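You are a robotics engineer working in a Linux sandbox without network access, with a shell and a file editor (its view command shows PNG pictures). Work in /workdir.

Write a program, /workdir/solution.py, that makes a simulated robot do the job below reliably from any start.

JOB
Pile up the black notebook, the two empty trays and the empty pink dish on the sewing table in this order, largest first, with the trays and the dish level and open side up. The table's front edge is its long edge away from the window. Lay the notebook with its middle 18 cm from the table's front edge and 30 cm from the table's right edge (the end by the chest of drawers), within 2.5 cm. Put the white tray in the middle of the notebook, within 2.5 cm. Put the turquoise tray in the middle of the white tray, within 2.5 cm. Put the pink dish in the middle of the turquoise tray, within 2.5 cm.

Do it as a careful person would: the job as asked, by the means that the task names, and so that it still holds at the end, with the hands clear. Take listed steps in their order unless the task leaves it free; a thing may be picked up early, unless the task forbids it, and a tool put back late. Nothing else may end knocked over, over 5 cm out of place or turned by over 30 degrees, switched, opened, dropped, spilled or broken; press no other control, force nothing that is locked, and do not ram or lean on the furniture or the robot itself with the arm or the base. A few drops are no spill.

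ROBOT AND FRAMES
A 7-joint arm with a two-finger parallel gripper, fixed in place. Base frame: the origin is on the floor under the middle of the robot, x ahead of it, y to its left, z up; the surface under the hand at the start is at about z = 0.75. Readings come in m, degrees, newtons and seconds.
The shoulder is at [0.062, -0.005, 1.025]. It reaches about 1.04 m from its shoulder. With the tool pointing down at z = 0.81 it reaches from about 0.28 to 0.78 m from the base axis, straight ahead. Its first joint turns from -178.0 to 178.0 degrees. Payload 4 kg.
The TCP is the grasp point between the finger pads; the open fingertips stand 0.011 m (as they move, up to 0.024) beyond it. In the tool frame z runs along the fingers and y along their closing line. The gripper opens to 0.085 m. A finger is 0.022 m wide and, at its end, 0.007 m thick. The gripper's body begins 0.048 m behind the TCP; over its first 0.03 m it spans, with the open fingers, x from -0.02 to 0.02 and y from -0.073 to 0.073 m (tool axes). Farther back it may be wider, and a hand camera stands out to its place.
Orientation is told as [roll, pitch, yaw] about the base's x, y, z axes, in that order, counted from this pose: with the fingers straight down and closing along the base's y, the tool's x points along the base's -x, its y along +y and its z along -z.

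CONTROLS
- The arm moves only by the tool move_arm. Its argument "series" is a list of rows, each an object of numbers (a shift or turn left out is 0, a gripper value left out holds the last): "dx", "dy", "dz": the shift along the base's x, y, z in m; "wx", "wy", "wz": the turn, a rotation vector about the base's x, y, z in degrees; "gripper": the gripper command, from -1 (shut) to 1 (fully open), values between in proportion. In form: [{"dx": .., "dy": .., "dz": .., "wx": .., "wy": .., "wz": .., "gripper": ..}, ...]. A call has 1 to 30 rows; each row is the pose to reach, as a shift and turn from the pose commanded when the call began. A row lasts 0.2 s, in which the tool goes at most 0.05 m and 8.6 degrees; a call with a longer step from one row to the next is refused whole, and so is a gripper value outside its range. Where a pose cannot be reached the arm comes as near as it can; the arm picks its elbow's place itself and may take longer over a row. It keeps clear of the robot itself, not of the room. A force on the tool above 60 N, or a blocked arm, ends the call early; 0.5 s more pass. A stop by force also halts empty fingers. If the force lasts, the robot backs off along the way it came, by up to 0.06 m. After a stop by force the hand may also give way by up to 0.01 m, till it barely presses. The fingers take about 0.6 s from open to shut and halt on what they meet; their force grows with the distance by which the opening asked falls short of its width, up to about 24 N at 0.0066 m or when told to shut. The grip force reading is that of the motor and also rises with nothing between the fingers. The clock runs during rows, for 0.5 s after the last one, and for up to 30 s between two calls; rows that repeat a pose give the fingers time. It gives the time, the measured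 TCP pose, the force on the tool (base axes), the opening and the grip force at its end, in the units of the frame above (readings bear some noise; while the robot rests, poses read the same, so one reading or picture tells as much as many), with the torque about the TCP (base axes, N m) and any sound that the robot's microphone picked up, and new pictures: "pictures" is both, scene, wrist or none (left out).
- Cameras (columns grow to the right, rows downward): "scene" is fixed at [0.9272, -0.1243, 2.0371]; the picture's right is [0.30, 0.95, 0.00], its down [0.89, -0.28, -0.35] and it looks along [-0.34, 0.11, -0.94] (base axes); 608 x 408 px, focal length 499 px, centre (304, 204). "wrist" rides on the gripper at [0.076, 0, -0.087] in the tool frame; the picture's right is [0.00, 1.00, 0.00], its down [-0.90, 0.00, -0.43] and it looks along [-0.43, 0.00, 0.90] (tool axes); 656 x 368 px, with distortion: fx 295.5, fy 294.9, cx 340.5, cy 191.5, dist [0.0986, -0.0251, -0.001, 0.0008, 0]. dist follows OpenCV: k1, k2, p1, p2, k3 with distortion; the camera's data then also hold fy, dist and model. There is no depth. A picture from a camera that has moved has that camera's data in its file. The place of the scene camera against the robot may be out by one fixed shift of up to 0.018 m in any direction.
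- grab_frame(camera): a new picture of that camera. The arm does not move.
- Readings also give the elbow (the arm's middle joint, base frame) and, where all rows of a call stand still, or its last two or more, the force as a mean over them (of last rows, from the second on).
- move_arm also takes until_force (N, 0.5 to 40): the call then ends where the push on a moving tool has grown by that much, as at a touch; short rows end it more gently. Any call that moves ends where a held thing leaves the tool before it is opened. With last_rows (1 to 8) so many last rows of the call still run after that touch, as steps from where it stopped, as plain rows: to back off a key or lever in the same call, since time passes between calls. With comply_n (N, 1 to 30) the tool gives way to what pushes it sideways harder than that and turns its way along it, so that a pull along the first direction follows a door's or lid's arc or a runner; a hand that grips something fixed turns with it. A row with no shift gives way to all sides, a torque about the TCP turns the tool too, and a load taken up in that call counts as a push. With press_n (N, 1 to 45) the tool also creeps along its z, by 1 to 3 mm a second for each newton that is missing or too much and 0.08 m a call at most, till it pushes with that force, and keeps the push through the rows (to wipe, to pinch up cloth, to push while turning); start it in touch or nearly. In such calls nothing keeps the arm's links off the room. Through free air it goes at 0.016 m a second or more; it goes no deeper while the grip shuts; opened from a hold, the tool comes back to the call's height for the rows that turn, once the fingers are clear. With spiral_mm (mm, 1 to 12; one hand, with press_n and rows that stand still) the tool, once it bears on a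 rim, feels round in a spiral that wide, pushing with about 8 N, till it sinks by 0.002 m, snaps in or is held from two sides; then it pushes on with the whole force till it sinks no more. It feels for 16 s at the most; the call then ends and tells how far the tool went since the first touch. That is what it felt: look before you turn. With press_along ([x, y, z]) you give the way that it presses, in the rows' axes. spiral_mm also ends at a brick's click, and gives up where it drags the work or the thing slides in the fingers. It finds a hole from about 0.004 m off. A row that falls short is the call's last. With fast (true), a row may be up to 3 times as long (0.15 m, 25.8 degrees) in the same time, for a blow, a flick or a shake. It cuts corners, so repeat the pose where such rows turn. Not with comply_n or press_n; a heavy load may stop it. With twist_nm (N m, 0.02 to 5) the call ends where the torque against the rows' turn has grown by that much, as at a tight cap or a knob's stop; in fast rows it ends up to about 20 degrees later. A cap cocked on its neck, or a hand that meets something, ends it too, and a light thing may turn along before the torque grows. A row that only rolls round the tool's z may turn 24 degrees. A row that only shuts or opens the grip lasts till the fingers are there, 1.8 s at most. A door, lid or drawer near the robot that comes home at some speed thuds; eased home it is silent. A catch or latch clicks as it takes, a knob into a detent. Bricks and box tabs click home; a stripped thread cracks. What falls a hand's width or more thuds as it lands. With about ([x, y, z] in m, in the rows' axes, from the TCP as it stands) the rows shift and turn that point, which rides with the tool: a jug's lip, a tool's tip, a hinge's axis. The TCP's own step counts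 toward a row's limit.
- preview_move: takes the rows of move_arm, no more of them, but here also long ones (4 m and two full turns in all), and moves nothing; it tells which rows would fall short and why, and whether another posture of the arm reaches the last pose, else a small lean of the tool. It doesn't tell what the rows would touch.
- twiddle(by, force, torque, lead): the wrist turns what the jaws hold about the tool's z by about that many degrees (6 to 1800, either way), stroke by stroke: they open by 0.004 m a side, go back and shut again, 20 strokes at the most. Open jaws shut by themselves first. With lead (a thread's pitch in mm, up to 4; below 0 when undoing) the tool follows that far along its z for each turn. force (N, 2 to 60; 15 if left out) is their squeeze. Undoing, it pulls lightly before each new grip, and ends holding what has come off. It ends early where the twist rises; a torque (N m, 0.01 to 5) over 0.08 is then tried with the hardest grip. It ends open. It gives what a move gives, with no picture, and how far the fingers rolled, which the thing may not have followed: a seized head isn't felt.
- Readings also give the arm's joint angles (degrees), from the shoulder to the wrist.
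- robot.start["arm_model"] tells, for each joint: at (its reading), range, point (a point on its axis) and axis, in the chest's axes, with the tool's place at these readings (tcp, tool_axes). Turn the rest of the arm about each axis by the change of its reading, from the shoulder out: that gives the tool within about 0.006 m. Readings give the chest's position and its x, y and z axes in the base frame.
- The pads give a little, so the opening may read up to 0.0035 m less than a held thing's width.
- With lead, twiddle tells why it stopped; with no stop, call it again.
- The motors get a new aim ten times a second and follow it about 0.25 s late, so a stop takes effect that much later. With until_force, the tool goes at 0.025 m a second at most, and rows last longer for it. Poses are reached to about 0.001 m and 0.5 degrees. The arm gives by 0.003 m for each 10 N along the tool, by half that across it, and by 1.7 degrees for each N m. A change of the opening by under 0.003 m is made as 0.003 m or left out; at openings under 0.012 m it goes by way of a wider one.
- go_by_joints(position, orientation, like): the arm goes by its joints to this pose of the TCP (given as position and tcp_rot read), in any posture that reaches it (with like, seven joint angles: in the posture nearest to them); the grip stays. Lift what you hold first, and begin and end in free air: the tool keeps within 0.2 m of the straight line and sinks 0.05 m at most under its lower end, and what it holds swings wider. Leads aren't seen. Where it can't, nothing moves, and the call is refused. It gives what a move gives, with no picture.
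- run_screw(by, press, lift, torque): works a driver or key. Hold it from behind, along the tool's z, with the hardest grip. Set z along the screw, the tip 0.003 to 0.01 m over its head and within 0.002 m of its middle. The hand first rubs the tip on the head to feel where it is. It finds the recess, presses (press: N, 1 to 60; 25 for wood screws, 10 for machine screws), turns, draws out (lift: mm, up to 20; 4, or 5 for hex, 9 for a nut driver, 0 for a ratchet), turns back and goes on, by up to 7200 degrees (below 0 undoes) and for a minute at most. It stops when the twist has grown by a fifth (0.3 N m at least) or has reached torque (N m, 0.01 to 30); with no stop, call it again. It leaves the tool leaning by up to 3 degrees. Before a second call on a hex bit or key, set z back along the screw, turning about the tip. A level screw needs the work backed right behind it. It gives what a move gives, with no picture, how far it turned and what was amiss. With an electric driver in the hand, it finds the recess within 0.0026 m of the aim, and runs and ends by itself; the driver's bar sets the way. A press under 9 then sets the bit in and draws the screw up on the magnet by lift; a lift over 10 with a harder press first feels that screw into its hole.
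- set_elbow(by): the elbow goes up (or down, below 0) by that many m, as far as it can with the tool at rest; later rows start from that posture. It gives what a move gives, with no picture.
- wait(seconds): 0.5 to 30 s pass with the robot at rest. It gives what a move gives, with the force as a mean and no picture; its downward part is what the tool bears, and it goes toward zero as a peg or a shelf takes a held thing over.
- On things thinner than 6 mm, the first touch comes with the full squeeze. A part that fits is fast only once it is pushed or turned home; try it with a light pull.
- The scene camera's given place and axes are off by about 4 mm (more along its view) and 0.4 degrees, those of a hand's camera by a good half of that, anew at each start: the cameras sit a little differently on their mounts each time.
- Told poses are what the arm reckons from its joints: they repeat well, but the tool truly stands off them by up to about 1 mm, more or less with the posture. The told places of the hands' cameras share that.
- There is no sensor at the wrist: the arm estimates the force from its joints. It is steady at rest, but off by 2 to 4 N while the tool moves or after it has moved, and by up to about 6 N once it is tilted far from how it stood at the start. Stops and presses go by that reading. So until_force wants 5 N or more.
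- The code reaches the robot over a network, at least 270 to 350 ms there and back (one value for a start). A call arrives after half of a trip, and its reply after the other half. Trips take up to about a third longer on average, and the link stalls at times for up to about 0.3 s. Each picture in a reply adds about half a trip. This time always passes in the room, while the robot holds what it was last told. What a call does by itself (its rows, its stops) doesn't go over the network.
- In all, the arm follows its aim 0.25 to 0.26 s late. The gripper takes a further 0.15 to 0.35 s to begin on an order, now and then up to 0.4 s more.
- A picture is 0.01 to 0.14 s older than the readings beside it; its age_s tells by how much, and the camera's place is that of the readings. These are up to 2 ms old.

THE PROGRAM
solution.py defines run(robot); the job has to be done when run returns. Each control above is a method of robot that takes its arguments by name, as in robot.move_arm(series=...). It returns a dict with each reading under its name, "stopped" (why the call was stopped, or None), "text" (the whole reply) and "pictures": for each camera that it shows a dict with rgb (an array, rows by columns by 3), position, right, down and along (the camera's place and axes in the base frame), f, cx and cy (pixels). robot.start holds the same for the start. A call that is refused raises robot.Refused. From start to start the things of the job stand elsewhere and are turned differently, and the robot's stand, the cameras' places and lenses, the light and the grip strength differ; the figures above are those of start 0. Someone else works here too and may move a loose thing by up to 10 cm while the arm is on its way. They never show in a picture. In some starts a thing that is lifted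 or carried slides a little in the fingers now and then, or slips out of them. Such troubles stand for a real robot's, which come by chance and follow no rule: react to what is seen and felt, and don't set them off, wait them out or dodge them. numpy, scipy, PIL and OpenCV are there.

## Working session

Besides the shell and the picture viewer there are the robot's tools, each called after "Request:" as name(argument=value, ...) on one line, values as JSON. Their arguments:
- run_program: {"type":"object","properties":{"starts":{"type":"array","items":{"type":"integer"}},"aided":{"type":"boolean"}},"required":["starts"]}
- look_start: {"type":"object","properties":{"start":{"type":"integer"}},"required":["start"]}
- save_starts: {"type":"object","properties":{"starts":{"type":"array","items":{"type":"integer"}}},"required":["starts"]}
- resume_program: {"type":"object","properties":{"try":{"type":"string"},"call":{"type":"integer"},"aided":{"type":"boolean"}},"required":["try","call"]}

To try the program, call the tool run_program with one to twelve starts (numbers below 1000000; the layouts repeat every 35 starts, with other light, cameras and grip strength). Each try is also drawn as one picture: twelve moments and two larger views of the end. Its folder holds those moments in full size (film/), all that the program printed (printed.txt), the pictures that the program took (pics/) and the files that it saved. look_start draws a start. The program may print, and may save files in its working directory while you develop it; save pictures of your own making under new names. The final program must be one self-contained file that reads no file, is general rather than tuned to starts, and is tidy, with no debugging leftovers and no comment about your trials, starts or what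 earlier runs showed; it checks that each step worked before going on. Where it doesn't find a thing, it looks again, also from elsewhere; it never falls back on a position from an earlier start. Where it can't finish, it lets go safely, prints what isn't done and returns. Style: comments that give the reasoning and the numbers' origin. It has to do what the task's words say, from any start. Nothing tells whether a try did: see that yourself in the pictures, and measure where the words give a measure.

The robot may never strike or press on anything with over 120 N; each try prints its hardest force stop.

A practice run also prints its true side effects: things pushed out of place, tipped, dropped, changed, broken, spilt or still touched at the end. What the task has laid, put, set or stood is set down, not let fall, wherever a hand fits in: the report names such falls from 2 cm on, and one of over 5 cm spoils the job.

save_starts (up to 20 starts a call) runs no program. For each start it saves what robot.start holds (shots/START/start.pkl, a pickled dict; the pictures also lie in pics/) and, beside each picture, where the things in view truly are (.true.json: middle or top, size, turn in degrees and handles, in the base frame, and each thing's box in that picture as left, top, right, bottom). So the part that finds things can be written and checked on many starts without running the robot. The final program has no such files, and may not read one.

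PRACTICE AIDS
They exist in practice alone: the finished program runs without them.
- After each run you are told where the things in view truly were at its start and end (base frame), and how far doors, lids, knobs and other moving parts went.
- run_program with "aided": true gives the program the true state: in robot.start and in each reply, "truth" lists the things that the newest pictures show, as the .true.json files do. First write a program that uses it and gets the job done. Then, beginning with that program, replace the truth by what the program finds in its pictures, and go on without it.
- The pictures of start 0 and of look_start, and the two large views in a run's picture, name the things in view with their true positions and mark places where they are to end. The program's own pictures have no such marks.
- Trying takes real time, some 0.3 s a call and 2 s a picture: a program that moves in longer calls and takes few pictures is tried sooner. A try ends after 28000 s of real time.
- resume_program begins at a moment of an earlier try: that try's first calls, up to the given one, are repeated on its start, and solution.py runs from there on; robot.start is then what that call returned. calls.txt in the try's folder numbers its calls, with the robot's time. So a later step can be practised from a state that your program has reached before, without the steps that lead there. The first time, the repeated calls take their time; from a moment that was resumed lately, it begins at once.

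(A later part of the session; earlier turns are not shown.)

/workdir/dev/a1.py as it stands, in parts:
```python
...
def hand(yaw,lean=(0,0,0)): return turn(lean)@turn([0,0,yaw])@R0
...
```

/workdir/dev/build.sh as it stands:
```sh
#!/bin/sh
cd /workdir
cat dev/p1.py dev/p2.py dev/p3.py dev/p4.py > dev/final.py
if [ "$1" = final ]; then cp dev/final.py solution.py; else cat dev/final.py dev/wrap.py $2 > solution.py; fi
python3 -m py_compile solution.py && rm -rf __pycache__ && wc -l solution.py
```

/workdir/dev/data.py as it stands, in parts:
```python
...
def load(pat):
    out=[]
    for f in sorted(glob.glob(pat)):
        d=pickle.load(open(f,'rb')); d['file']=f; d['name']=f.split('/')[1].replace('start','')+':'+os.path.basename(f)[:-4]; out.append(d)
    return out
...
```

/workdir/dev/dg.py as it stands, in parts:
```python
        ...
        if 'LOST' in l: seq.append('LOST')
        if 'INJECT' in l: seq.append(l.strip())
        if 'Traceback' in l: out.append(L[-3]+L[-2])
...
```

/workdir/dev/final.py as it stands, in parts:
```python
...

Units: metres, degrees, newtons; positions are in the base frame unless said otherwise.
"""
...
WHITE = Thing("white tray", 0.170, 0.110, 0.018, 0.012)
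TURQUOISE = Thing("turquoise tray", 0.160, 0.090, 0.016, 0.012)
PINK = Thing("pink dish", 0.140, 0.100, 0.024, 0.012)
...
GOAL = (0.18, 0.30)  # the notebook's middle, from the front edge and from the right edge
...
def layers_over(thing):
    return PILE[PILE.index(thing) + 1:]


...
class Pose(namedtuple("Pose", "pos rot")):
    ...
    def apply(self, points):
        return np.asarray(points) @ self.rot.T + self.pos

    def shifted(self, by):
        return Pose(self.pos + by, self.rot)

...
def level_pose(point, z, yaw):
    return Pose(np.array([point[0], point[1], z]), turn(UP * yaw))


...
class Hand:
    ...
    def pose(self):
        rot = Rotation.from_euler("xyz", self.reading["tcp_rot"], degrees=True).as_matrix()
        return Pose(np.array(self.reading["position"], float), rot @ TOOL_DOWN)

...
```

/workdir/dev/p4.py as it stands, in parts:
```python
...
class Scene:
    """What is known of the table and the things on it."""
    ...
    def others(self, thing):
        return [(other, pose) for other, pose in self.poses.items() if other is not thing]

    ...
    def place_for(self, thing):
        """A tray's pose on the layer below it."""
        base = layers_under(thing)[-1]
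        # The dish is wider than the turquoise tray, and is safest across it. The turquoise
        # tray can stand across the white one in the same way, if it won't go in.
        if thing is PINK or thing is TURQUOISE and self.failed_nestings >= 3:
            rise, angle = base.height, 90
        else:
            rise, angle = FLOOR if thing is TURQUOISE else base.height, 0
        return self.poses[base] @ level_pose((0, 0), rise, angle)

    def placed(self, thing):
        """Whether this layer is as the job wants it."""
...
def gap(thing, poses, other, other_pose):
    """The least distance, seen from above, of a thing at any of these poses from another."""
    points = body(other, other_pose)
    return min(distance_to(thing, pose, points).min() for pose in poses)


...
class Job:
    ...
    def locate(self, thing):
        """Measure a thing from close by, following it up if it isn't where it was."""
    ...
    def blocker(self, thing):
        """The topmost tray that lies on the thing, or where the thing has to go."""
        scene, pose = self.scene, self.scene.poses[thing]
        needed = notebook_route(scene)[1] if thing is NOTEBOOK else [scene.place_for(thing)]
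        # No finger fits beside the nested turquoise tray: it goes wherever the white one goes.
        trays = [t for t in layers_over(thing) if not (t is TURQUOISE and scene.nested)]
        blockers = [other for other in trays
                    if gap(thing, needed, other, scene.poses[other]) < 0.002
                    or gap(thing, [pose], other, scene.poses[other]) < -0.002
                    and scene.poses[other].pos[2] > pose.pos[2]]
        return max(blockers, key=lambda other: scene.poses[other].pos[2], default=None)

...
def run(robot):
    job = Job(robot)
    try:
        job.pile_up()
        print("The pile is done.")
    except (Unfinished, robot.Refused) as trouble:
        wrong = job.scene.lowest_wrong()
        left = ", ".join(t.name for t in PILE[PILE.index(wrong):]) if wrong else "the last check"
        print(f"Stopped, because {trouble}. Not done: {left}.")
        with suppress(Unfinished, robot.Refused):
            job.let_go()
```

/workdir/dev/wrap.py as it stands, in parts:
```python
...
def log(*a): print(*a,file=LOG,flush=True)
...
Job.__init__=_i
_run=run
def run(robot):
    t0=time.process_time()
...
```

Request:
run_program(starts=[14,15,16], aided=true)

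```text
start 14: the program ran to its end; ended at 266 s after 165 calls; force stops 0; side effects: none; picture: runs/015_start14/film.png
truly, at the start (base frame, m): notebook middle [0.422, 0.472, 0.756], turned -90.0 degrees; front of the sewing table top [0.405, 0.55, 0.75], turned -90.0 degrees; clip tray middle [0.664, 0.037, 0.759], turned -90.0 degrees; bobbin tray middle [0.651, -0.194, 0.758], turned -90.0 degrees; clip tray top [0.664, 0.037, 0.753], turned -90.0 degrees; button dish middle [0.376, -0.23, 0.762], turned -90.0 degrees; tailor's chalk middle [0.581, 0.13, 0.753], turned -90.0 degrees; handwheel middle [0.75, 0.207, 0.984], turned to 0.0 degrees (shut 0.0, open 360.0)
truly, at the end (base frame, m): notebook middle [0.461, -0.012, 0.756], turned -90.0 degrees; front of the sewing table top [0.405, 0.55, 0.75], turned -90.0 degrees; clip tray middle [0.461, -0.008, 0.772], turned 0.0 degrees; bobbin tray middle [0.462, -0.015, 0.775], turned 0.0 degrees; clip tray top [0.461, -0.008, 0.766], turned 0.0 degrees; button dish middle [0.461, -0.014, 0.795], turned -180.0 degrees; tailor's chalk middle [0.581, 0.13, 0.753], turned -90.0 degrees; handwheel middle [0.75, 0.207, 0.984], turned to 0.0 degrees (shut 0.0, open 360.0); stitch length dial middle [0.665, 0.289, 0.9], turned to 60.0 degrees (shut 0.0, open 120.0); stitch dial middle [0.683, 0.289, 0.984], turned to 0.0 degrees (shut 0.0, open 120.0); bobbin winder switch middle [0.731, 0.269, 1.047], slid to 0.0 (shut 0.0, open 0.007); bobbin winder spindle middle [0.742, 0.268, 1.05], turned to 0.0 degrees (shut 0.0, open 360.0)
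truly, parts that move: handwheel turns from 0 (shut) to 360 (open) degrees: 0 at the start, 0 to 0 on the way, 0 at the end; stitch dial turns from 0 (shut) to 120 (open) degrees: 0 at the start, 0 to 0 on the way, 0 at the end; bobbin winder switch slides from 0 (shut) to 7 (open) mm: 0 at the start, 0 to 0 on the way, 0 at the end; bobbin winder spindle turns from 0 (shut) to 360 (open) degrees: 0 at the start, 0 to 0 on the way, 0 at the end; stitch length dial turns from 0 (shut) to 120 (open) degrees: 60 at the start, 60 to 60 on the way, 60 at the end; power switch turns from 0 (shut) to 24 (open) degrees: 24 at the start, 24 to 24 on the way, 24 at the end; accessory drawer slides from 0 (shut) to 56 (open) mm: 0 at the start, 0 to 0 on the way, 0 at the end
The turquoise tray slipped out of the fingers.
The turquoise tray slipped out of the fingers.
The turquoise tray slipped out of the fingers.
The turquoise tray slipped out of the fingers.
The pile is done.

start 15: the program ran to its end; ended at 219 s after 137 calls; force stops 0; side effects: none; picture: runs/015_start15/film.png
truly, at the start (base frame, m): notebook middle [0.497, 0.211, 0.756], turned -90.0 degrees; front of the sewing table top [0.455, 0.5, 0.75], turned -90.0 degrees; clip tray middle [0.685, -0.058, 0.759], turned -90.0 degrees; bobbin tray middle [0.627, -0.258, 0.758], turned -90.0 degrees; clip tray top [0.685, -0.058, 0.753], turned -90.0 degrees; button dish middle [0.382, -0.262, 0.762], turned -90.0 degrees
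truly, at the end (base frame, m): notebook middle [0.512, -0.062, 0.756], turned -90.0 degrees; front of the sewing table top [0.455, 0.5, 0.75], turned -90.0 degrees; clip tray middle [0.513, -0.065, 0.772], turned 1.0 degrees; bobbin tray middle [0.514, -0.067, 0.775], turned 1.0 degrees; clip tray top [0.513, -0.065, 0.766], turned 1.0 degrees; button dish middle [0.514, -0.066, 0.795], turned -180.0 degrees; tailor's chalk middle [0.631, 0.08, 0.753], turned -90.0 degrees; handwheel middle [0.8, 0.157, 0.984], turned to 0.0 degrees (shut 0.0, open 360.0); power switch middle [0.75, 0.166, 0.796], turned to 24.0 degrees (shut 0.0, open 24.0); stitch length dial middle [0.715, 0.239, 0.9], turned to 60.0 degrees (shut 0.0, open 120.0); stitch dial middle [0.733, 0.239, 0.984], turned to 0.0 degrees (shut 0.0, open 120.0); bobbin winder switch middle [0.781, 0.219, 1.047], slid to 0.0 (shut 0.0, open 0.007); bobbin winder spindle middle [0.792, 0.218, 1.05], turned to 0.0 degrees (shut 0.0, open 360.0)
truly, parts that move: stitch dial turns from 0 (shut) to 120 (open) degrees: 0 at the start, 0 to 0 on the way, 0 at the end; bobbin winder switch slides from 0 (shut) to 7 (open) mm: 0 at the start, 0 to 0 on the way, 0 at the end; bobbin winder spindle turns from 0 (shut) to 360 (open) degrees: 0 at the start, 0 to 0 on the way, 0 at the end; stitch length dial turns from 0 (shut) to 120 (open) degrees: 60 at the start, 60 to 60 on the way, 60 at the end; handwheel turns from 0 (shut) to 360 (open) degrees: 0 at the start, 0 to 0 on the way, 0 at the end; speed slider slides from 0 (shut) to 42 (open) mm: 0 at the start, 0 to 0 on the way, 0 at the end; power switch turns from 0 (shut) to 24 (open) degrees: 24 at the start, 24 to 24 on the way, 24 at the end; accessory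 drawer slides from 0 (shut) to 56 (open) mm: 0 at the start, 0 to 0 on the way, 0 at the end
The turquoise tray slipped out of the fingers.
The turquoise tray slipped out of the fingers.
The turquoise tray slipped out of the fingers.
The pile is done.

start 16: the program ran to its end; ended at 206 s after 128 calls; force stops 0; side effects: none; picture: runs/015_start16/film.png
truly, at the start (base frame, m): notebook middle [0.353, 0.369, 0.756], turned -90.0 degrees; front of the sewing table top [0.355, 0.55, 0.75], turned -90.0 degrees; clip tray middle [0.87, -0.049, 0.759], turned -90.0 degrees; bobbin tray middle [0.546, -0.209, 0.758], turned -90.0 degrees; clip tray top [0.87, -0.049, 0.753], turned -90.0 degrees; button dish middle [0.28, -0.25, 0.762], turned -90.0 degrees; stitch dial middle [0.633, 0.289, 0.984], turned to 0.0 degrees (shut 0.0, open 120.0); stitch length dial middle [0.615, 0.289, 0.9], turned to 60.0 degrees (shut 0.0, open 120.0); tailor's chalk middle [0.531, 0.13, 0.753], turned -90.0 degrees; handwheel middle [0.7, 0.207, 0.984], turned to 0.0 degrees (shut 0.0, open 360.0); bobbin winder switch middle [0.681, 0.269, 1.047], slid to 0.0 (shut 0.0, open 0.007); power switch middle [0.65, 0.216, 0.796], turned to 24.0 degrees (shut 0.0, open 24.0); spool of thread middle [0.718, 0.338, 1.066], turned -90.0 degrees; sewing machine middle [0.657, 0.437, 0.92], turned -90.0 degrees
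truly, at the end (base frame, m): notebook middle [0.412, -0.013, 0.756], turned -90.0 degrees; front of the sewing table top [0.355, 0.55, 0.75], turned -90.0 degrees; clip tray middle [0.412, -0.015, 0.772], turned 0.0 degrees; bobbin tray middle [0.414, -0.019, 0.775], turned 1.0 degrees; clip tray top [0.412, -0.015, 0.766], turned 0.0 degrees; button dish middle [0.415, -0.018, 0.795], turned -179.0 degrees; tailor's chalk middle [0.531, 0.13, 0.753], turned -90.0 degrees; handwheel middle [0.7, 0.207, 0.984], turned to 0.0 degrees (shut 0.0, open 360.0); stitch length dial middle [0.615, 0.289, 0.9], turned to 60.0 degrees (shut 0.0, open 120.0); stitch dial middle [0.633, 0.289, 0.984], turned to 0.0 degrees (shut 0.0, open 120.0); bobbin winder switch middle [0.681, 0.269, 1.047], slid to 0.0 (shut 0.0, open 0.007)
truly, parts that move: stitch dial turns from 0 (shut) to 120 (open) degrees: 0 at the start, 0 to 0 on the way, 0 at the end; stitch length dial turns from 0 (shut) to 120 (open) degrees: 60 at the start, 60 to 60 on the way, 60 at the end; handwheel turns from 0 (shut) to 360 (open) degrees: 0 at the start, 0 to 0 on the way, 0 at the end; bobbin winder switch slides from 0 (shut) to 7 (open) mm: 0 at the start, 0 to 0 on the way, 0 at the end; power switch turns from 0 (shut) to 24 (open) degrees: 24 at the start, 24 to 24 on the way, 24 at the end; bobbin winder spindle turns from 0 (shut) to 360 (open) degrees: 0 at the start, 0 to 0 on the way, 0 at the end; accessory drawer slides from 0 (shut) to 56 (open) mm: 0 at the start, 0 to 0 on the way, 0 at the end
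The turquoise tray slipped out of the fingers.
The turquoise tray slipped out of the fingers.
The turquoise tray slipped out of the fingers.
The pile is done.
```

```bash
cd /workdir && python3 dev/dg.py 015 | grep -v " no \["; grep -h "INJECT" -A8 runs/015_*/log.txt | grep -E "INJECT|\*tu" | cut -c1-120
```

```text
015_start14 N W Ltu Ptu Dtu INJECT tu -4 3 Ltu [bobb 25] Ltu Ptu Dtu INJECT tu 20 2 Ltu Ltu Ptu Dtu INJECT tu 0 11 Ltu [bobb 23] Ltu Ptu Dtu INJECT tu 5 0 Ltu [bobb 15] T P | [-2.3 -0.2 4.3]
     125   grasp [20.0 -43.5 29.6] yaw 181 [-0.1 5.4 0.0] 0.03 room inf
     151  *no [461.5 -16.3 750.0] y0.3 t0.0 ERR[0.5 -4.3 0.5] y0.3 t0 s0.28 m0.76
015_start15 N Sl Lno W Ltu Ptu Dtu INJECT tu 0 25 Ltu [bobb 33] Ltu Ptu Dtu INJECT tu 5 0 Ltu [bobb 17] Ltu Ptu Dtu INJECT tu -4 3 Ltu [bobb 23] P | [-2.4 0.1 3.1] 
     17  *notebook none s0.00 m0.00
015_start16 N W Ltu Ptu Dtu INJECT tu 0 11 Ltu [bobb 23] Ltu Ptu Dtu INJECT tu 20 2 Ltu Ltu Ptu Dtu INJECT tu -4 3 Ltu [bobb 25] P | [-3.0 -1.3 4.1]
INJECT tu -4 3
     *tu [467.8 -15.1 774.8] y-178.5 t5.1 ERR[0.1 0.8 0.8] y0.5 t5 s1.00 m1.00
INJECT tu 20 2
     *tu [442.9 -15.6 775.0] y-179.2 t6.4 ERR[0.7 0.2 -0.0] y-0.2 t6 s1.00 m1.00
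     *tu [442.7 -15.2 774.8] y-179.3 t6.3 ERR[0.6 0.6 -0.2] y-0.3 t6 s1.00 m1.00
INJECT tu 0 11
     *tu [461.8 -24.6 774.1] y-179.8 t8.3 ERR[0.7 0.6 0.1] y0.2 t9 s1.00 m1.00
INJECT tu 5 0
     *tu [457.1 -14.1 775.6] y-178.8 t5.3 ERR[0.8 0.8 1.6] y0.2 t5 s1.00 m1.00
INJECT tu 0 25
     *tu [514.7 -90.9 775.8] y-179.1 t10.1 ERR[0.7 -0.5 -0.3] y-0.1 t11 s1.00 m1.00
INJECT tu 5 0
     *tu [509.6 -65.5 775.7] y-178.5 t5.2 ERR[0.3 -0.6 1.7] y0.5 t5 s1.00 m1.00
INJECT tu -4 3
     *tu [514.7 -67.2 767.0] y-178.9 t0.0 ERR[0.7 -0.2 0.0] y0.1 t0 s1.00 m1.00
INJECT tu 0 11
     *tu [412.3 -25.8 774.0] y-179.9 t8.1 ERR[-0.7 0.3 -0.1] y0.1 t9 s1.00 m1.00
INJECT tu 20 2
     *tu [392.0 -18.7 775.3] y-179.8 t6.7 ERR[-0.1 -1.0 0.2] y0.2 t6 s1.00 m1.00
     *tu [392.3 -18.4 775.3] y-179.8 t6.9 ERR[0.2 -0.8 0.2] y0.2 t6 s1.00 m1.00
INJECT tu -4 3
     *tu [413.1 -19.1 767.0] y-179.6 t0.0 ERR[-0.9 -0.1 0.0] y-0.6 t0 s1.00 m1.00
```

```bash
cd /workdir && python3 - <<'E'
import pickle
K={tuple(pickle.load(open(f'shots/{n}/start.pkl','rb'))['position']):m for n,m in ((17,'A'),(18,'B'),(19,'C'),(20,'D'))}
open('dev/inj3.py','w').write('\nMODES=%r\n'%K+'''
MODE=['']
_pu=Job.pile_up
def _p(self):
    MODE[0]=min(MODES.items(),key=lambda kv:np.linalg.norm(np.subtract(kv[0],self.hand.pose.pos)))[1]; log('INJECT mode',MODE[0]); _pu(self)
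Job.pile_up=_p
Scene.goal=property(lambda s: s.table.apply([GOAL[0]-0.03*(MODE[0] in 'AB'),GOAL[1]+0.05*(MODE[0] in 'AB'),0]))
_pf=Scene.place_for
Scene.place_for=lambda s,t: _pf(s,t).shifted(np.array([0.025,0.015,0])*(MODE[0]=='C' and t is WHITE))
_mv=Job.move
def _m(self,thing,aside=False):
    _mv(self,thing,aside)
    if MODE[0]!='-' and self.scene.placed(thing) and thing is (PINK if MODE[0]=='B' else TURQUOISE): MODE[0]='-'; log('INJECT off')
Job.move=_m
_cal=Job.calibrate
def _k(self):
    global free_spot
    _cal(self)
    if MODE[0]=='D':
        fs=free_spot
        for t,p in ((PINK,(0.16,0.29)),(TURQUOISE,(0.13,0.44))):
            free_spot=lambda *a: self.scene.table@level_pose(p,0,20)
            self.locate(t); _mv(self,t,True)
        free_spot=fs; MODE[0]='-'; log('INJECT off')
Job.calibrate=_k
''')
print(K)
E
dev/build.sh dev dev/inj3.py
```

```text
{(0.4356, 0.1018, 1.0599): 'A', (0.3239, 0.3011, 0.9505): 'B', (0.3472, 0.2829, 0.9515): 'C', (0.5092, 0.2557, 0.9797): 'D'}
1267 solution.py
```

Request:
run_program(starts=[17,18,19,20], aided=true)

```text
start 17: the program ran to its end; ended at 237 s after 141 calls; force stops 0; side effects: bobbin tray is still touched; clip tray is still touched; picture: runs/016_start17/film.png
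truly, at the start (base frame, m): notebook middle [0.47, 0.21, 0.756], turned -90.0 degrees; front of the sewing table top [0.455, 0.55, 0.75], turned -90.0 degrees; clip tray middle [0.726, 0.008, 0.759], turned -90.0 degrees; bobbin tray middle [0.747, -0.226, 0.758], turned -90.0 degrees; clip tray top [0.726, 0.008, 0.753], turned -90.0 degrees; button dish middle [0.383, -0.246, 0.762], turned -90.0 degrees; tailor's chalk middle [0.631, 0.13, 0.753], turned -90.0 degrees; stitch length dial middle [0.715, 0.289, 0.9], turned to 60.0 degrees (shut 0.0, open 120.0); power switch middle [0.75, 0.216, 0.796], turned to 24.0 degrees (shut 0.0, open 24.0)
truly, at the end (base frame, m): notebook middle [0.513, -0.014, 0.756], turned -90.0 degrees; front of the sewing table top [0.455, 0.55, 0.75], turned -90.0 degrees; clip tray middle [0.493, -0.016, 0.793], turned 0.0 degrees; bobbin tray middle [0.493, -0.008, 0.797], turned 0.0 degrees; clip tray top [0.493, -0.016, 0.788], turned 0.0 degrees; button dish middle [0.383, -0.246, 0.762], turned -90.0 degrees; tailor's chalk middle [0.631, 0.13, 0.753], turned -90.0 degrees
truly, parts that move: stitch length dial turns from 0 (shut) to 120 (open) degrees: 60 at the start, 60 to 60 on the way, 60 at the end; power switch turns from 0 (shut) to 24 (open) degrees: 24 at the start, 24 to 24 on the way, 24 at the end; stitch dial turns from 0 (shut) to 120 (open) degrees: 0 at the start, 0 to 0 on the way, 0 at the end
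The turquoise tray slipped out of the fingers.
"solution.py", line 1127, in move
    delivered = self.deliver(thing, held, aside)
  File "solution.py", line 1217, in g
    o=f(self,*a,**k)
  File "solution.py", line 1094, in deliver
    aside = not all(map(scene.placed, layers_under(thing))) or self.blocker(thing)
                                                               ~~~~~~~~~~~~^^^^^^^
  File "solution.py", line 977, in blocker
    if gap(thing, needed, other, scene.poses[other]) < 0.002
                                 ~~~~~~~~~~~^^^^^^^
KeyError: Thing(name='turquoise tray', length=0.16, width=0.09, height=0.016, corner=0.012)

start 18: the program ran to its end; ended at 300 s after 187 calls; force stops 0; side effects: bobbin tray is still touched; clip tray is still touched; picture: runs/016_start18/film.png
truly, at the start (base frame, m): notebook middle [0.475, 0.384, 0.756], turned -90.0 degrees; front of the sewing table top [0.405, 0.55, 0.75], turned -90.0 degrees; clip tray middle [0.655, -0.037, 0.759], turned -90.0 degrees; bobbin tray middle [0.668, -0.247, 0.758], turned -90.0 degrees; clip tray top [0.655, -0.037, 0.753], turned -90.0 degrees; button dish middle [0.332, -0.214, 0.762], turned -90.0 degrees; stitch length dial middle [0.665, 0.289, 0.9], turned to 60.0 degrees (shut 0.0, open 120.0); stitch dial middle [0.683, 0.289, 0.984], turned to 0.0 degrees (shut 0.0, open 120.0); tailor's chalk middle [0.581, 0.13, 0.753], turned -90.0 degrees; sewing machine middle [0.707, 0.437, 0.92], turned -90.0 degrees; bobbin winder switch middle [0.731, 0.269, 1.047], slid to 0.0 (shut 0.0, open 0.007); accessory drawer middle [0.636, 0.533, 0.778], slid to 0.0 (shut 0.0, open 0.056); bobbin winder spindle middle [0.742, 0.268, 1.05], turned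 to 0.0 degrees (shut 0.0, open 360.0); handwheel middle [0.75, 0.207, 0.984], turned to 0.0 degrees (shut 0.0, open 360.0)
truly, at the end (base frame, m): notebook middle [0.463, -0.012, 0.756], turned -91.0 degrees; clip tray middle [0.443, -0.015, 0.793], turned -1.0 degrees; bobbin tray middle [0.444, -0.008, 0.796], turned -1.0 degrees; clip tray top [0.443, -0.015, 0.787], turned -1.0 degrees; button dish middle [0.443, -0.193, 0.762], turned -90.0 degrees; tailor's chalk middle [0.581, 0.13, 0.753], turned -90.0 degrees; stitch length dial middle [0.665, 0.289, 0.9], turned to 60.0 degrees (shut 0.0, open 120.0); stitch dial middle [0.683, 0.289, 0.984], turned to 0.0 degrees (shut 0.0, open 120.0); handwheel middle [0.75, 0.207, 0.984], turned to 0.0 degrees (shut 0.0, open 360.0); bobbin winder switch middle [0.731, 0.269, 1.047], slid to 0.0 (shut 0.0, open 0.007); bobbin winder spindle middle [0.742, 0.268, 1.05], turned to 0.0 degrees (shut 0.0, open 360.0); sewing machine middle [0.707, 0.437, 0.92], turned -90.0 degrees
truly, parts that move: stitch length dial turns from 0 (shut) to 120 (open) degrees: 60 at the start, 60 to 60 on the way, 60 at the end; stitch dial turns from 0 (shut) to 120 (open) degrees: 0 at the start, 0 to 0 on the way, 0 at the end; bobbin winder switch slides from 0 (shut) to 7 (open) mm: 0 at the start, 0 to 0 on the way, 0 at the end; accessory drawer slides from 0 (shut) to 56 (open) mm: 0 at the start, 0 to 0 on the way, 0 at the end; bobbin winder spindle turns from 0 (shut) to 360 (open) degrees: 0 at the start, 0 to 0 on the way, 0 at the end; handwheel turns from 0 (shut) to 360 (open) degrees: 0 at the start, 0 to 0 on the way, 0 at the end; bobbin cover catch slides from 0 (shut) to 4 (open) mm: -0 at the start, -0 to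 -0 on the way, -0 at the end; power switch turns from 0 (shut) to 24 (open) degrees: 24 at the start, 24 to 24 on the way, 24 at the end
The white tray slipped out of the fingers.
"solution.py", line 1127, in move
    delivered = self.deliver(thing, held, aside)
  File "solution.py", line 1217, in g
    o=f(self,*a,**k)
  File "solution.py", line 1094, in deliver
    aside = not all(map(scene.placed, layers_under(thing))) or self.blocker(thing)
                                                               ~~~~~~~~~~~~^^^^^^^
  File "solution.py", line 977, in blocker
    if gap(thing, needed, other, scene.poses[other]) < 0.002
                                 ~~~~~~~~~~~^^^^^^^
KeyError: Thing(name='turquoise tray', length=0.16, width=0.09, height=0.016, corner=0.012)

start 19: the program ran to its end; ended at 148 s after 84 calls; force stops 0; side effects: bobbin tray is still touched; clip tray is still touched; picture: runs/016_start19/film.png
truly, at the start (base frame, m): notebook middle [0.469, 0.454, 0.756], turned -90.0 degrees; front of the sewing table top [0.405, 0.5, 0.75], turned -90.0 degrees; clip tray middle [0.666, -0.015, 0.759], turned -90.0 degrees; bobbin tray middle [0.636, -0.246, 0.758], turned -90.0 degrees; clip tray top [0.666, -0.015, 0.753], turned -90.0 degrees; button dish middle [0.436, -0.254, 0.762], turned -90.0 degrees; stitch length dial middle [0.665, 0.239, 0.9], turned to 60.0 degrees (shut 0.0, open 120.0); stitch dial middle [0.683, 0.239, 0.984], turned to 0.0 degrees (shut 0.0, open 120.0); tailor's chalk middle [0.581, 0.08, 0.753], turned -90.0 degrees; sewing machine middle [0.707, 0.387, 0.92], turned -90.0 degrees; accessory drawer middle [0.636, 0.483, 0.778], slid to 0.0 (shut 0.0, open 0.056); power switch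 middle [0.7, 0.166, 0.796], turned to 24.0 degrees (shut 0.0, open 24.0)
truly, at the end (base frame, m): notebook middle [0.464, -0.065, 0.756], turned -90.0 degrees; front of the sewing table top [0.405, 0.5, 0.75], turned -90.0 degrees; clip tray middle [0.443, -0.067, 0.792], turned 0.0 degrees; bobbin tray middle [0.444, -0.059, 0.797], turned 0.0 degrees; clip tray top [0.443, -0.067, 0.787], turned 0.0 degrees; button dish middle [0.436, -0.254, 0.762], turned -90.0 degrees; tailor's chalk middle [0.581, 0.08, 0.753], turned -90.0 degrees; power switch middle [0.7, 0.166, 0.796], turned to 24.0 degrees (shut 0.0, open 24.0); stitch length dial middle [0.665, 0.239, 0.9], turned to 60.0 degrees (shut 0.0, open 120.0); stitch dial middle [0.683, 0.239, 0.984], turned to 0.0 degrees (shut 0.0, open 120.0); sewing machine middle [0.707, 0.387, 0.92], turned -90.0 degrees
truly, parts that move: stitch length dial turns from 0 (shut) to 120 (open) degrees: 60 at the start, 60 to 60 on the way, 60 at the end; stitch dial turns from 0 (shut) to 120 (open) degrees: 0 at the start, 0 to 0 on the way, 0 at the end; accessory drawer slides from 0 (shut) to 56 (open) mm: 0 at the start, 0 to 0 on the way, 0 at the end; power switch turns from 0 (shut) to 24 (open) degrees: 24 at the start, 24 to 24 on the way, 24 at the end; handwheel turns from 0 (shut) to 360 (open) degrees: 0 at the start, 0 to 0 on the way, 0 at the end; speed slider slides from 0 (shut) to 42 (open) mm: 0 at the start, 0 to 0 on the way, 0 at the end
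"solution.py", line 1127, in move
    delivered = self.deliver(thing, held, aside)
  File "solution.py", line 1217, in g
    o=f(self,*a,**k)
  File "solution.py", line 1094, in deliver
    aside = not all(map(scene.placed, layers_under(thing))) or self.blocker(thing)
                                                               ~~~~~~~~~~~~^^^^^^^
  File "solution.py", line 977, in blocker
    if gap(thing, needed, other, scene.poses[other]) < 0.002
                                 ~~~~~~~~~~~^^^^^^^
KeyError: Thing(name='turquoise tray', length=0.16, width=0.09, height=0.016, corner=0.012)

start 20: the program ran to its end; ended at 295 s after 173 calls; force stops 0; side effects: none; picture: runs/016_start20/film.png
truly, at the start (base frame, m): notebook middle [0.408, 0.338, 0.756], turned -90.0 degrees; front of the sewing table top [0.405, 0.55, 0.75], turned -90.0 degrees; clip tray middle [0.657, 0.002, 0.759], turned -90.0 degrees; bobbin tray middle [0.659, -0.245, 0.758], turned -90.0 degrees; clip tray top [0.657, 0.002, 0.753], turned -90.0 degrees; button dish middle [0.413, -0.245, 0.762], turned -90.0 degrees; stitch dial middle [0.683, 0.289, 0.984], turned to 0.0 degrees (shut 0.0, open 120.0); stitch length dial middle [0.665, 0.289, 0.9], turned to 60.0 degrees (shut 0.0, open 120.0); handwheel middle [0.75, 0.207, 0.984], turned to 0.0 degrees (shut 0.0, open 360.0); power switch middle [0.7, 0.216, 0.796], turned to 24.0 degrees (shut 0.0, open 24.0); tailor's chalk middle [0.581, 0.13, 0.753], turned -90.0 degrees; sewing machine middle [0.707, 0.437, 0.92], turned -90.0 degrees; bobbin cover catch middle [0.722, 0.513, 0.833], slid to -0.0 (shut 0.0, open 0.004); accessory drawer middle [0.636, 0.533, 0.778], slid to 0.0 (shut 0.0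, open 0.056); bobbin cover middle [0.717, 0.545, 0.831], turned to -0.0 degrees (shut 0.0, open 150.0)
truly, at the end (base frame, m): notebook middle [0.467, -0.006, 0.756], turned -90.0 degrees; front of the sewing table top [0.405, 0.55, 0.75], turned -90.0 degrees; clip tray middle [0.468, -0.003, 0.772], turned 0.0 degrees; bobbin tray middle [0.468, -0.009, 0.775], turned 0.0 degrees; clip tray top [0.468, -0.003, 0.766], turned 0.0 degrees; button dish middle [0.467, -0.009, 0.795], turned 180.0 degrees; tailor's chalk middle [0.581, 0.13, 0.753], turned -90.0 degrees; handwheel middle [0.75, 0.207, 0.984], turned to 0.0 degrees (shut 0.0, open 360.0); stitch length dial middle [0.665, 0.289, 0.9], turned to 60.0 degrees (shut 0.0, open 120.0); stitch dial middle [0.683, 0.289, 0.984], turned to 0.0 degrees (shut 0.0, open 120.0)
truly, parts that move: stitch dial turns from 0 (shut) to 120 (open) degrees: 0 at the start, 0 to 0 on the way, 0 at the end; stitch length dial turns from 0 (shut) to 120 (open) degrees: 60 at the start, 60 to 60 on the way, 60 at the end; handwheel turns from 0 (shut) to 360 (open) degrees: 0 at the start, 0 to 0 on the way, 0 at the end; power switch turns from 0 (shut) to 24 (open) degrees: 24 at the start, 24 to 24 on the way, 24 at the end; bobbin cover catch slides from 0 (shut) to 4 (open) mm: -0 at the start, -0 to -0 on the way, -0 at the end; accessory drawer slides from 0 (shut) to 56 (open) mm: 0 at the start, 0 to 0 on the way, 0 at the end; bobbin cover turns from 0 (shut) to 150 (open) degrees: -0 at the start, -0 to -0 on the way, -0 at the end
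The pile is done.
```

```bash
cd /workdir && python3 dev/dg.py 016 | grep -v " no \["
```

```text
016_start17 INJECT mode A N W Ltu Ptu Dtu LOST Ltu [bobb 13] Ltu Ptu [bobb 57] T INJECT off Lno W Lno Sl Lno Lwh Pwh Dwh MODE[0]=min(MODES.items(),key=lambda kv:np.linalg.norm(np.subtract(kv[0],self.hand.pose.pos)))[1]; log('INJECT mode',MODE[0]); _pu(self) | [-0.3 -0.4 -1.2
     67  wh [486.6 39.4 763.0] y178.2 t0.0 ERR[-0.4 2.4 0.0] y-2.8 t0 s0.76 m0.88
     100   grasp [0.0 -53.5 33.6] yaw 181 [0.0 -0.0 0.0] 0.02 room 6.3
     108  *no [486.2 35.9 750.0] y0.4 t0.0 ERR[-0.8 -2.1 0.5] y0.4 t0 s0.35 m0.76
     131   grasp [0.0 -53.5 33.6] yaw 180 [0.0 -0.0 0.0] 0.02 room 6.3
     133  *no [512.0 -22.8 750.0] y0.2 t0.0 ERR[-1.0 -8.8 0.5] y0.2 t0 s0.34 m0.72
016_start18 INJECT mode B N Sl Lno Lwh Pwh Dwh LOST Lwh W T P INJECT off Lno P Lno W Lno Sl Lno Lwh Pwh Dwh MODE[0]=min(MODES.items(),key=lambda kv:np.linalg.norm(np.subtract(kv[0],self.hand.pose.pos)))[1]; log('INJECT mode',MODE[0]); _pu(self) | [-2.9 1.2 3.5] 
     17  *notebook none s0.00 m0.00
     142   grasp [0.0 -53.5 33.6] yaw 180 [0.0 -0.0 0.0] 0.02 room 4.4
     175   grasp [0.0 -53.5 33.6] yaw 90 [0.0 -0.0 0.0] 0.02 room 5.4
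     KeyError: Thing(name='turquoise tray', length=0.16, width=0.09, height=0.016, corner=0.012)
016_start19 INJECT mode C N W T INJECT off Lwh Pwh Dwh MODE[0]=min(MODES.items(),key=lambda kv:np.linalg.norm(np.subtract(kv[0],self.hand.pose.pos)))[1]; log('INJECT mode',MODE[0]); _pu(self) | [-3.1 0.3 2.1] 
     76   grasp [0.0 -53.5 33.6] yaw 180 [0.0 -0.0 0.0] 0.02 room 5.3
     KeyError: Thing(name='turquoise tray', length=0.16, width=0.09, height=0.016, corner=0.012)
016_start20 INJECT mode D Su P T INJECT off Lno T Lno P Lno Sl Lno W T P | [2.7 1.5 1.4] t
```

```bash
cd /workdir && python3 - <<'E'
def rep(a,b):
    global s
    assert s.count(a)==1,(s.count(a),a)
    s=s.replace(a,b)
s=open('dev/p4.py').read()
rep('''        trays = [t for t in layers_over(thing) if not (t is TURQUOISE and scene.nested)]
        blockers = [other for other in trays
                    if gap(thing, needed, other, scene.poses[other]) < 0.002
                    or gap(thing, [pose], other, scene.poses[other]) < -0.002
                    and scene.poses[other].pos[2] > pose.pos[2]]
''','''        trays = [(other, place) for other, place in scene.others(thing)
                 if other in layers_over(thing) and not (other is TURQUOISE and scene.nested)]
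        blockers = [other for other, place in trays
                    if gap(thing, needed, other, place) < 0.002
                    or gap(thing, [pose], other, place) < -0.002 and place.pos[2] > pose.pos[2]]
''')
rep('''        if thing is PINK or thing is TURQUOISE and self.failed_nestings >= 3:
''','''        if thing is PINK or thing is TURQUOISE and self.failed_nestings >= 3 and not self.nested:
''')
rep('''    except (Unfinished, robot.Refused) as trouble:
''','''    except Exception as trouble:  # whatever it was, the hand must not stay in the pile
''')
open('dev/p4.py','w').write(s)
s=open('dev/wrap.py').read()
rep('''_run=run
''','''_pu0=Job.pile_up
def _pu1(self):
    try: _pu0(self)
    except Exception: log(traceback.format_exc()); raise
Job.pile_up=_pu1
_run=run
''')
open('dev/wrap.py','w').write(s)
s=open('dev/dg.py').read()
rep("if 'INJECT' in l:","if l.startswith('INJECT'):")
open('dev/dg.py','w').write(s)
E
dev/build.sh dev dev/inj3.py
```

```text
1272 solution.py
```

Request:
run_program(starts=[17,18,19], aided=true)

```text
start 17: the program ran to its end; ended at 300 s after 179 calls; force stops 0; side effects: none; picture: runs/017_start17/film.png
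truly, at the start (base frame, m): notebook middle [0.47, 0.21, 0.756], turned -90.0 degrees; front of the sewing table top [0.455, 0.55, 0.75], turned -90.0 degrees; clip tray middle [0.726, 0.008, 0.759], turned -90.0 degrees; bobbin tray middle [0.747, -0.226, 0.758], turned -90.0 degrees; clip tray top [0.726, 0.008, 0.753], turned -90.0 degrees; button dish middle [0.383, -0.246, 0.762], turned -90.0 degrees; tailor's chalk middle [0.631, 0.13, 0.753], turned -90.0 degrees; stitch length dial middle [0.715, 0.289, 0.9], turned to 60.0 degrees (shut 0.0, open 120.0); power switch middle [0.75, 0.216, 0.796], turned to 24.0 degrees (shut 0.0, open 24.0)
truly, at the end (base frame, m): notebook middle [0.511, -0.011, 0.756], turned -90.0 degrees; front of the sewing table top [0.455, 0.55, 0.75], turned -90.0 degrees; clip tray middle [0.511, -0.013, 0.772], turned -1.0 degrees; bobbin tray middle [0.512, -0.006, 0.775], turned -1.0 degrees; clip tray top [0.511, -0.013, 0.766], turned -1.0 degrees; button dish middle [0.512, -0.004, 0.795], turned 179.0 degrees; tailor's chalk middle [0.631, 0.13, 0.753], turned -90.0 degrees
truly, parts that move: stitch length dial turns from 0 (shut) to 120 (open) degrees: 60 at the start, 60 to 60 on the way, 60 at the end; power switch turns from 0 (shut) to 24 (open) degrees: 24 at the start, 24 to 24 on the way, 24 at the end; stitch dial turns from 0 (shut) to 120 (open) degrees: 0 at the start, 0 to 0 on the way, 0 at the end
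The pink dish slipped out of the fingers.
The pink dish slipped out of the fingers.
The pile is done.

start 18: the program ran to its end; ended at 305 s after 192 calls; force stops 0; side effects: none; picture: runs/017_start18/film.png
truly, at the start (base frame, m): notebook middle [0.475, 0.384, 0.756], turned -90.0 degrees; front of the sewing table top [0.405, 0.55, 0.75], turned -90.0 degrees; clip tray middle [0.655, -0.037, 0.759], turned -90.0 degrees; bobbin tray middle [0.668, -0.247, 0.758], turned -90.0 degrees; clip tray top [0.655, -0.037, 0.753], turned -90.0 degrees; button dish middle [0.332, -0.214, 0.762], turned -90.0 degrees; stitch length dial middle [0.665, 0.289, 0.9], turned to 60.0 degrees (shut 0.0, open 120.0); stitch dial middle [0.683, 0.289, 0.984], turned to 0.0 degrees (shut 0.0, open 120.0); tailor's chalk middle [0.581, 0.13, 0.753], turned -90.0 degrees; sewing machine middle [0.707, 0.437, 0.92], turned -90.0 degrees; bobbin winder switch middle [0.731, 0.269, 1.047], slid to 0.0 (shut 0.0, open 0.007); accessory drawer middle [0.636, 0.533, 0.778], slid to 0.0 (shut 0.0, open 0.056); bobbin winder spindle middle [0.742, 0.268, 1.05], turned to 0.0 degrees (shut 0.0, open 360.0); handwheel middle [0.75, 0.207, 0.984], turned to 0.0 degrees (shut 0.0, open 360.0)
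truly, at the end (base frame, m): notebook middle [0.463, -0.012, 0.756], turned -90.0 degrees; clip tray middle [0.463, -0.015, 0.772], turned 0.0 degrees; bobbin tray middle [0.464, -0.008, 0.775], turned 0.0 degrees; clip tray top [0.463, -0.015, 0.766], turned 0.0 degrees; button dish middle [0.462, -0.005, 0.795], turned -180.0 degrees; tailor's chalk middle [0.581, 0.13, 0.753], turned -90.0 degrees; handwheel middle [0.75, 0.207, 0.984], turned to 0.0 degrees (shut 0.0, open 360.0); stitch length dial middle [0.665, 0.289, 0.9], turned to 60.0 degrees (shut 0.0, open 120.0); stitch dial middle [0.683, 0.289, 0.984], turned to 0.0 degrees (shut 0.0, open 120.0); bobbin winder switch middle [0.731, 0.269, 1.047], slid to 0.0 (shut 0.0, open 0.007); bobbin winder spindle middle [0.742, 0.268, 1.05], turned to 0.0 degrees (shut 0.0, open 360.0)
truly, parts that move: stitch length dial turns from 0 (shut) to 120 (open) degrees: 60 at the start, 60 to 60 on the way, 60 at the end; stitch dial turns from 0 (shut) to 120 (open) degrees: 0 at the start, 0 to 0 on the way, 0 at the end; bobbin winder switch slides from 0 (shut) to 7 (open) mm: 0 at the start, 0 to 0 on the way, 0 at the end; accessory drawer slides from 0 (shut) to 56 (open) mm: 0 at the start, 0 to 0 on the way, 0 at the end; bobbin winder spindle turns from 0 (shut) to 360 (open) degrees: 0 at the start, 0 to 0 on the way, 0 at the end; handwheel turns from 0 (shut) to 360 (open) degrees: 0 at the start, 0 to 0 on the way, 0 at the end; bobbin cover catch slides from 0 (shut) to 4 (open) mm: -0 at the start, -0 to -0 on the way, -0 at the end; power switch turns from 0 (shut) to 24 (open) degrees: 24 at the start, 24 to 24 on the way, 24 at the end
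The pile is done.

start 19: the program ran to its end; ended at 200 s after 120 calls; force stops 0; side effects: none; picture: runs/017_start19/film.png
truly, at the start (base frame, m): notebook middle [0.469, 0.454, 0.756], turned -90.0 degrees; front of the sewing table top [0.405, 0.5, 0.75], turned -90.0 degrees; clip tray middle [0.666, -0.015, 0.759], turned -90.0 degrees; bobbin tray middle [0.636, -0.246, 0.758], turned -90.0 degrees; clip tray top [0.666, -0.015, 0.753], turned -90.0 degrees; button dish middle [0.436, -0.254, 0.762], turned -90.0 degrees; stitch length dial middle [0.665, 0.239, 0.9], turned to 60.0 degrees (shut 0.0, open 120.0); stitch dial middle [0.683, 0.239, 0.984], turned to 0.0 degrees (shut 0.0, open 120.0); tailor's chalk middle [0.581, 0.08, 0.753], turned -90.0 degrees; sewing machine middle [0.707, 0.387, 0.92], turned -90.0 degrees; accessory drawer middle [0.636, 0.483, 0.778], slid to 0.0 (shut 0.0, open 0.056); power switch middle [0.7, 0.166, 0.796], turned to 24.0 degrees (shut 0.0, open 24.0)
truly, at the end (base frame, m): notebook middle [0.463, -0.064, 0.756], turned -90.0 degrees; front of the sewing table top [0.405, 0.5, 0.75], turned -90.0 degrees; clip tray middle [0.463, -0.065, 0.772], turned 0.0 degrees; bobbin tray middle [0.463, -0.059, 0.775], turned 0.0 degrees; clip tray top [0.463, -0.065, 0.766], turned 0.0 degrees; button dish middle [0.466, -0.057, 0.795], turned 180.0 degrees; tailor's chalk middle [0.581, 0.08, 0.753], turned -90.0 degrees; stitch length dial middle [0.665, 0.239, 0.9], turned to 60.0 degrees (shut 0.0, open 120.0); power switch middle [0.7, 0.166, 0.796], turned to 24.0 degrees (shut 0.0, open 24.0); stitch dial middle [0.683, 0.239, 0.984], turned to 0.0 degrees (shut 0.0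, open 120.0)
truly, parts that move: stitch length dial turns from 0 (shut) to 120 (open) degrees: 60 at the start, 60 to 60 on the way, 60 at the end; stitch dial turns from 0 (shut) to 120 (open) degrees: 0 at the start, 0 to 0 on the way, 0 at the end; accessory drawer slides from 0 (shut) to 56 (open) mm: 0 at the start, 0 to 0 on the way, 0 at the end; power switch turns from 0 (shut) to 24 (open) degrees: 24 at the start, 24 to 24 on the way, 24 at the end; handwheel turns from 0 (shut) to 360 (open) degrees: 0 at the start, 0 to 0 on the way, 0 at the end; speed slider slides from 0 (shut) to 42 (open) mm: 0 at the start, 0 to 0 on the way, 0 at the end
The pile is done.
```

```bash
cd /workdir && python3 dev/dg.py 017 | grep -v " no \["
```

```text
017_start17 INJECT mode A N W Ltu Ptu [bobb 81] T INJECT off Lno W Lno Sl Lno W Lpi Ppi Dpi LOST Lpi Lpi Ppi Dpi LOST Lpi P | [-0.4 -0.6 -1.2
     85   grasp [0.0 -53.5 33.6] yaw 180 [0.0 -0.0 0.0] 0.02 room 6.2
     93  *no [484.2 30.3 750.0] y-0.1 t0.0 ERR[-0.8 -7.7 0.5] y-0.1 t0 s0.37 m0.67
     117   grasp [0.0 -53.5 33.6] yaw 180 [0.0 -0.0 0.0] 0.02 room 6.3
     119  *no [510.5 -19.6 750.0] y-0.3 t0.0 ERR[-0.5 -8.6 0.5] y-0.3 t0 s0.33 m0.72
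     123  *no [510.4 -19.4 750.0] y-0.3 t0.0 ERR[-0.6 -8.4 0.5] y-0.3 t0 s0.34 m0.74
017_start18 INJECT mode B N W T P INJECT off Lno P Lno W Lno Sl Lno W P | [-2.9 1.1 3.6] 
     123   grasp [0.0 -53.5 33.6] yaw 181 [0.0 -0.0 0.0] 0.02 room 4.7
     154   grasp [0.0 -53.5 33.6] yaw 180 [0.0 -0.0 0.0] 0.02 room 5.7
     160  *no [467.3 -19.6 750.0] y3.3 t0.0 ERR[4.3 -7.6 0.5] y3.3 t0 s0.29 m0.63
017_start19 INJECT mode C N W Ltu Ptu [bobb 76] T INJECT off W P | [-3.0 0.4 2.1] 
     82   grasp [0.0 -53.5 33.6] yaw 180 [0.0 -0.0 0.0] 0.02 room 4.7
```

```bash
cd /workdir && dev/build.sh dev
```

```text
1245 solution.py
```

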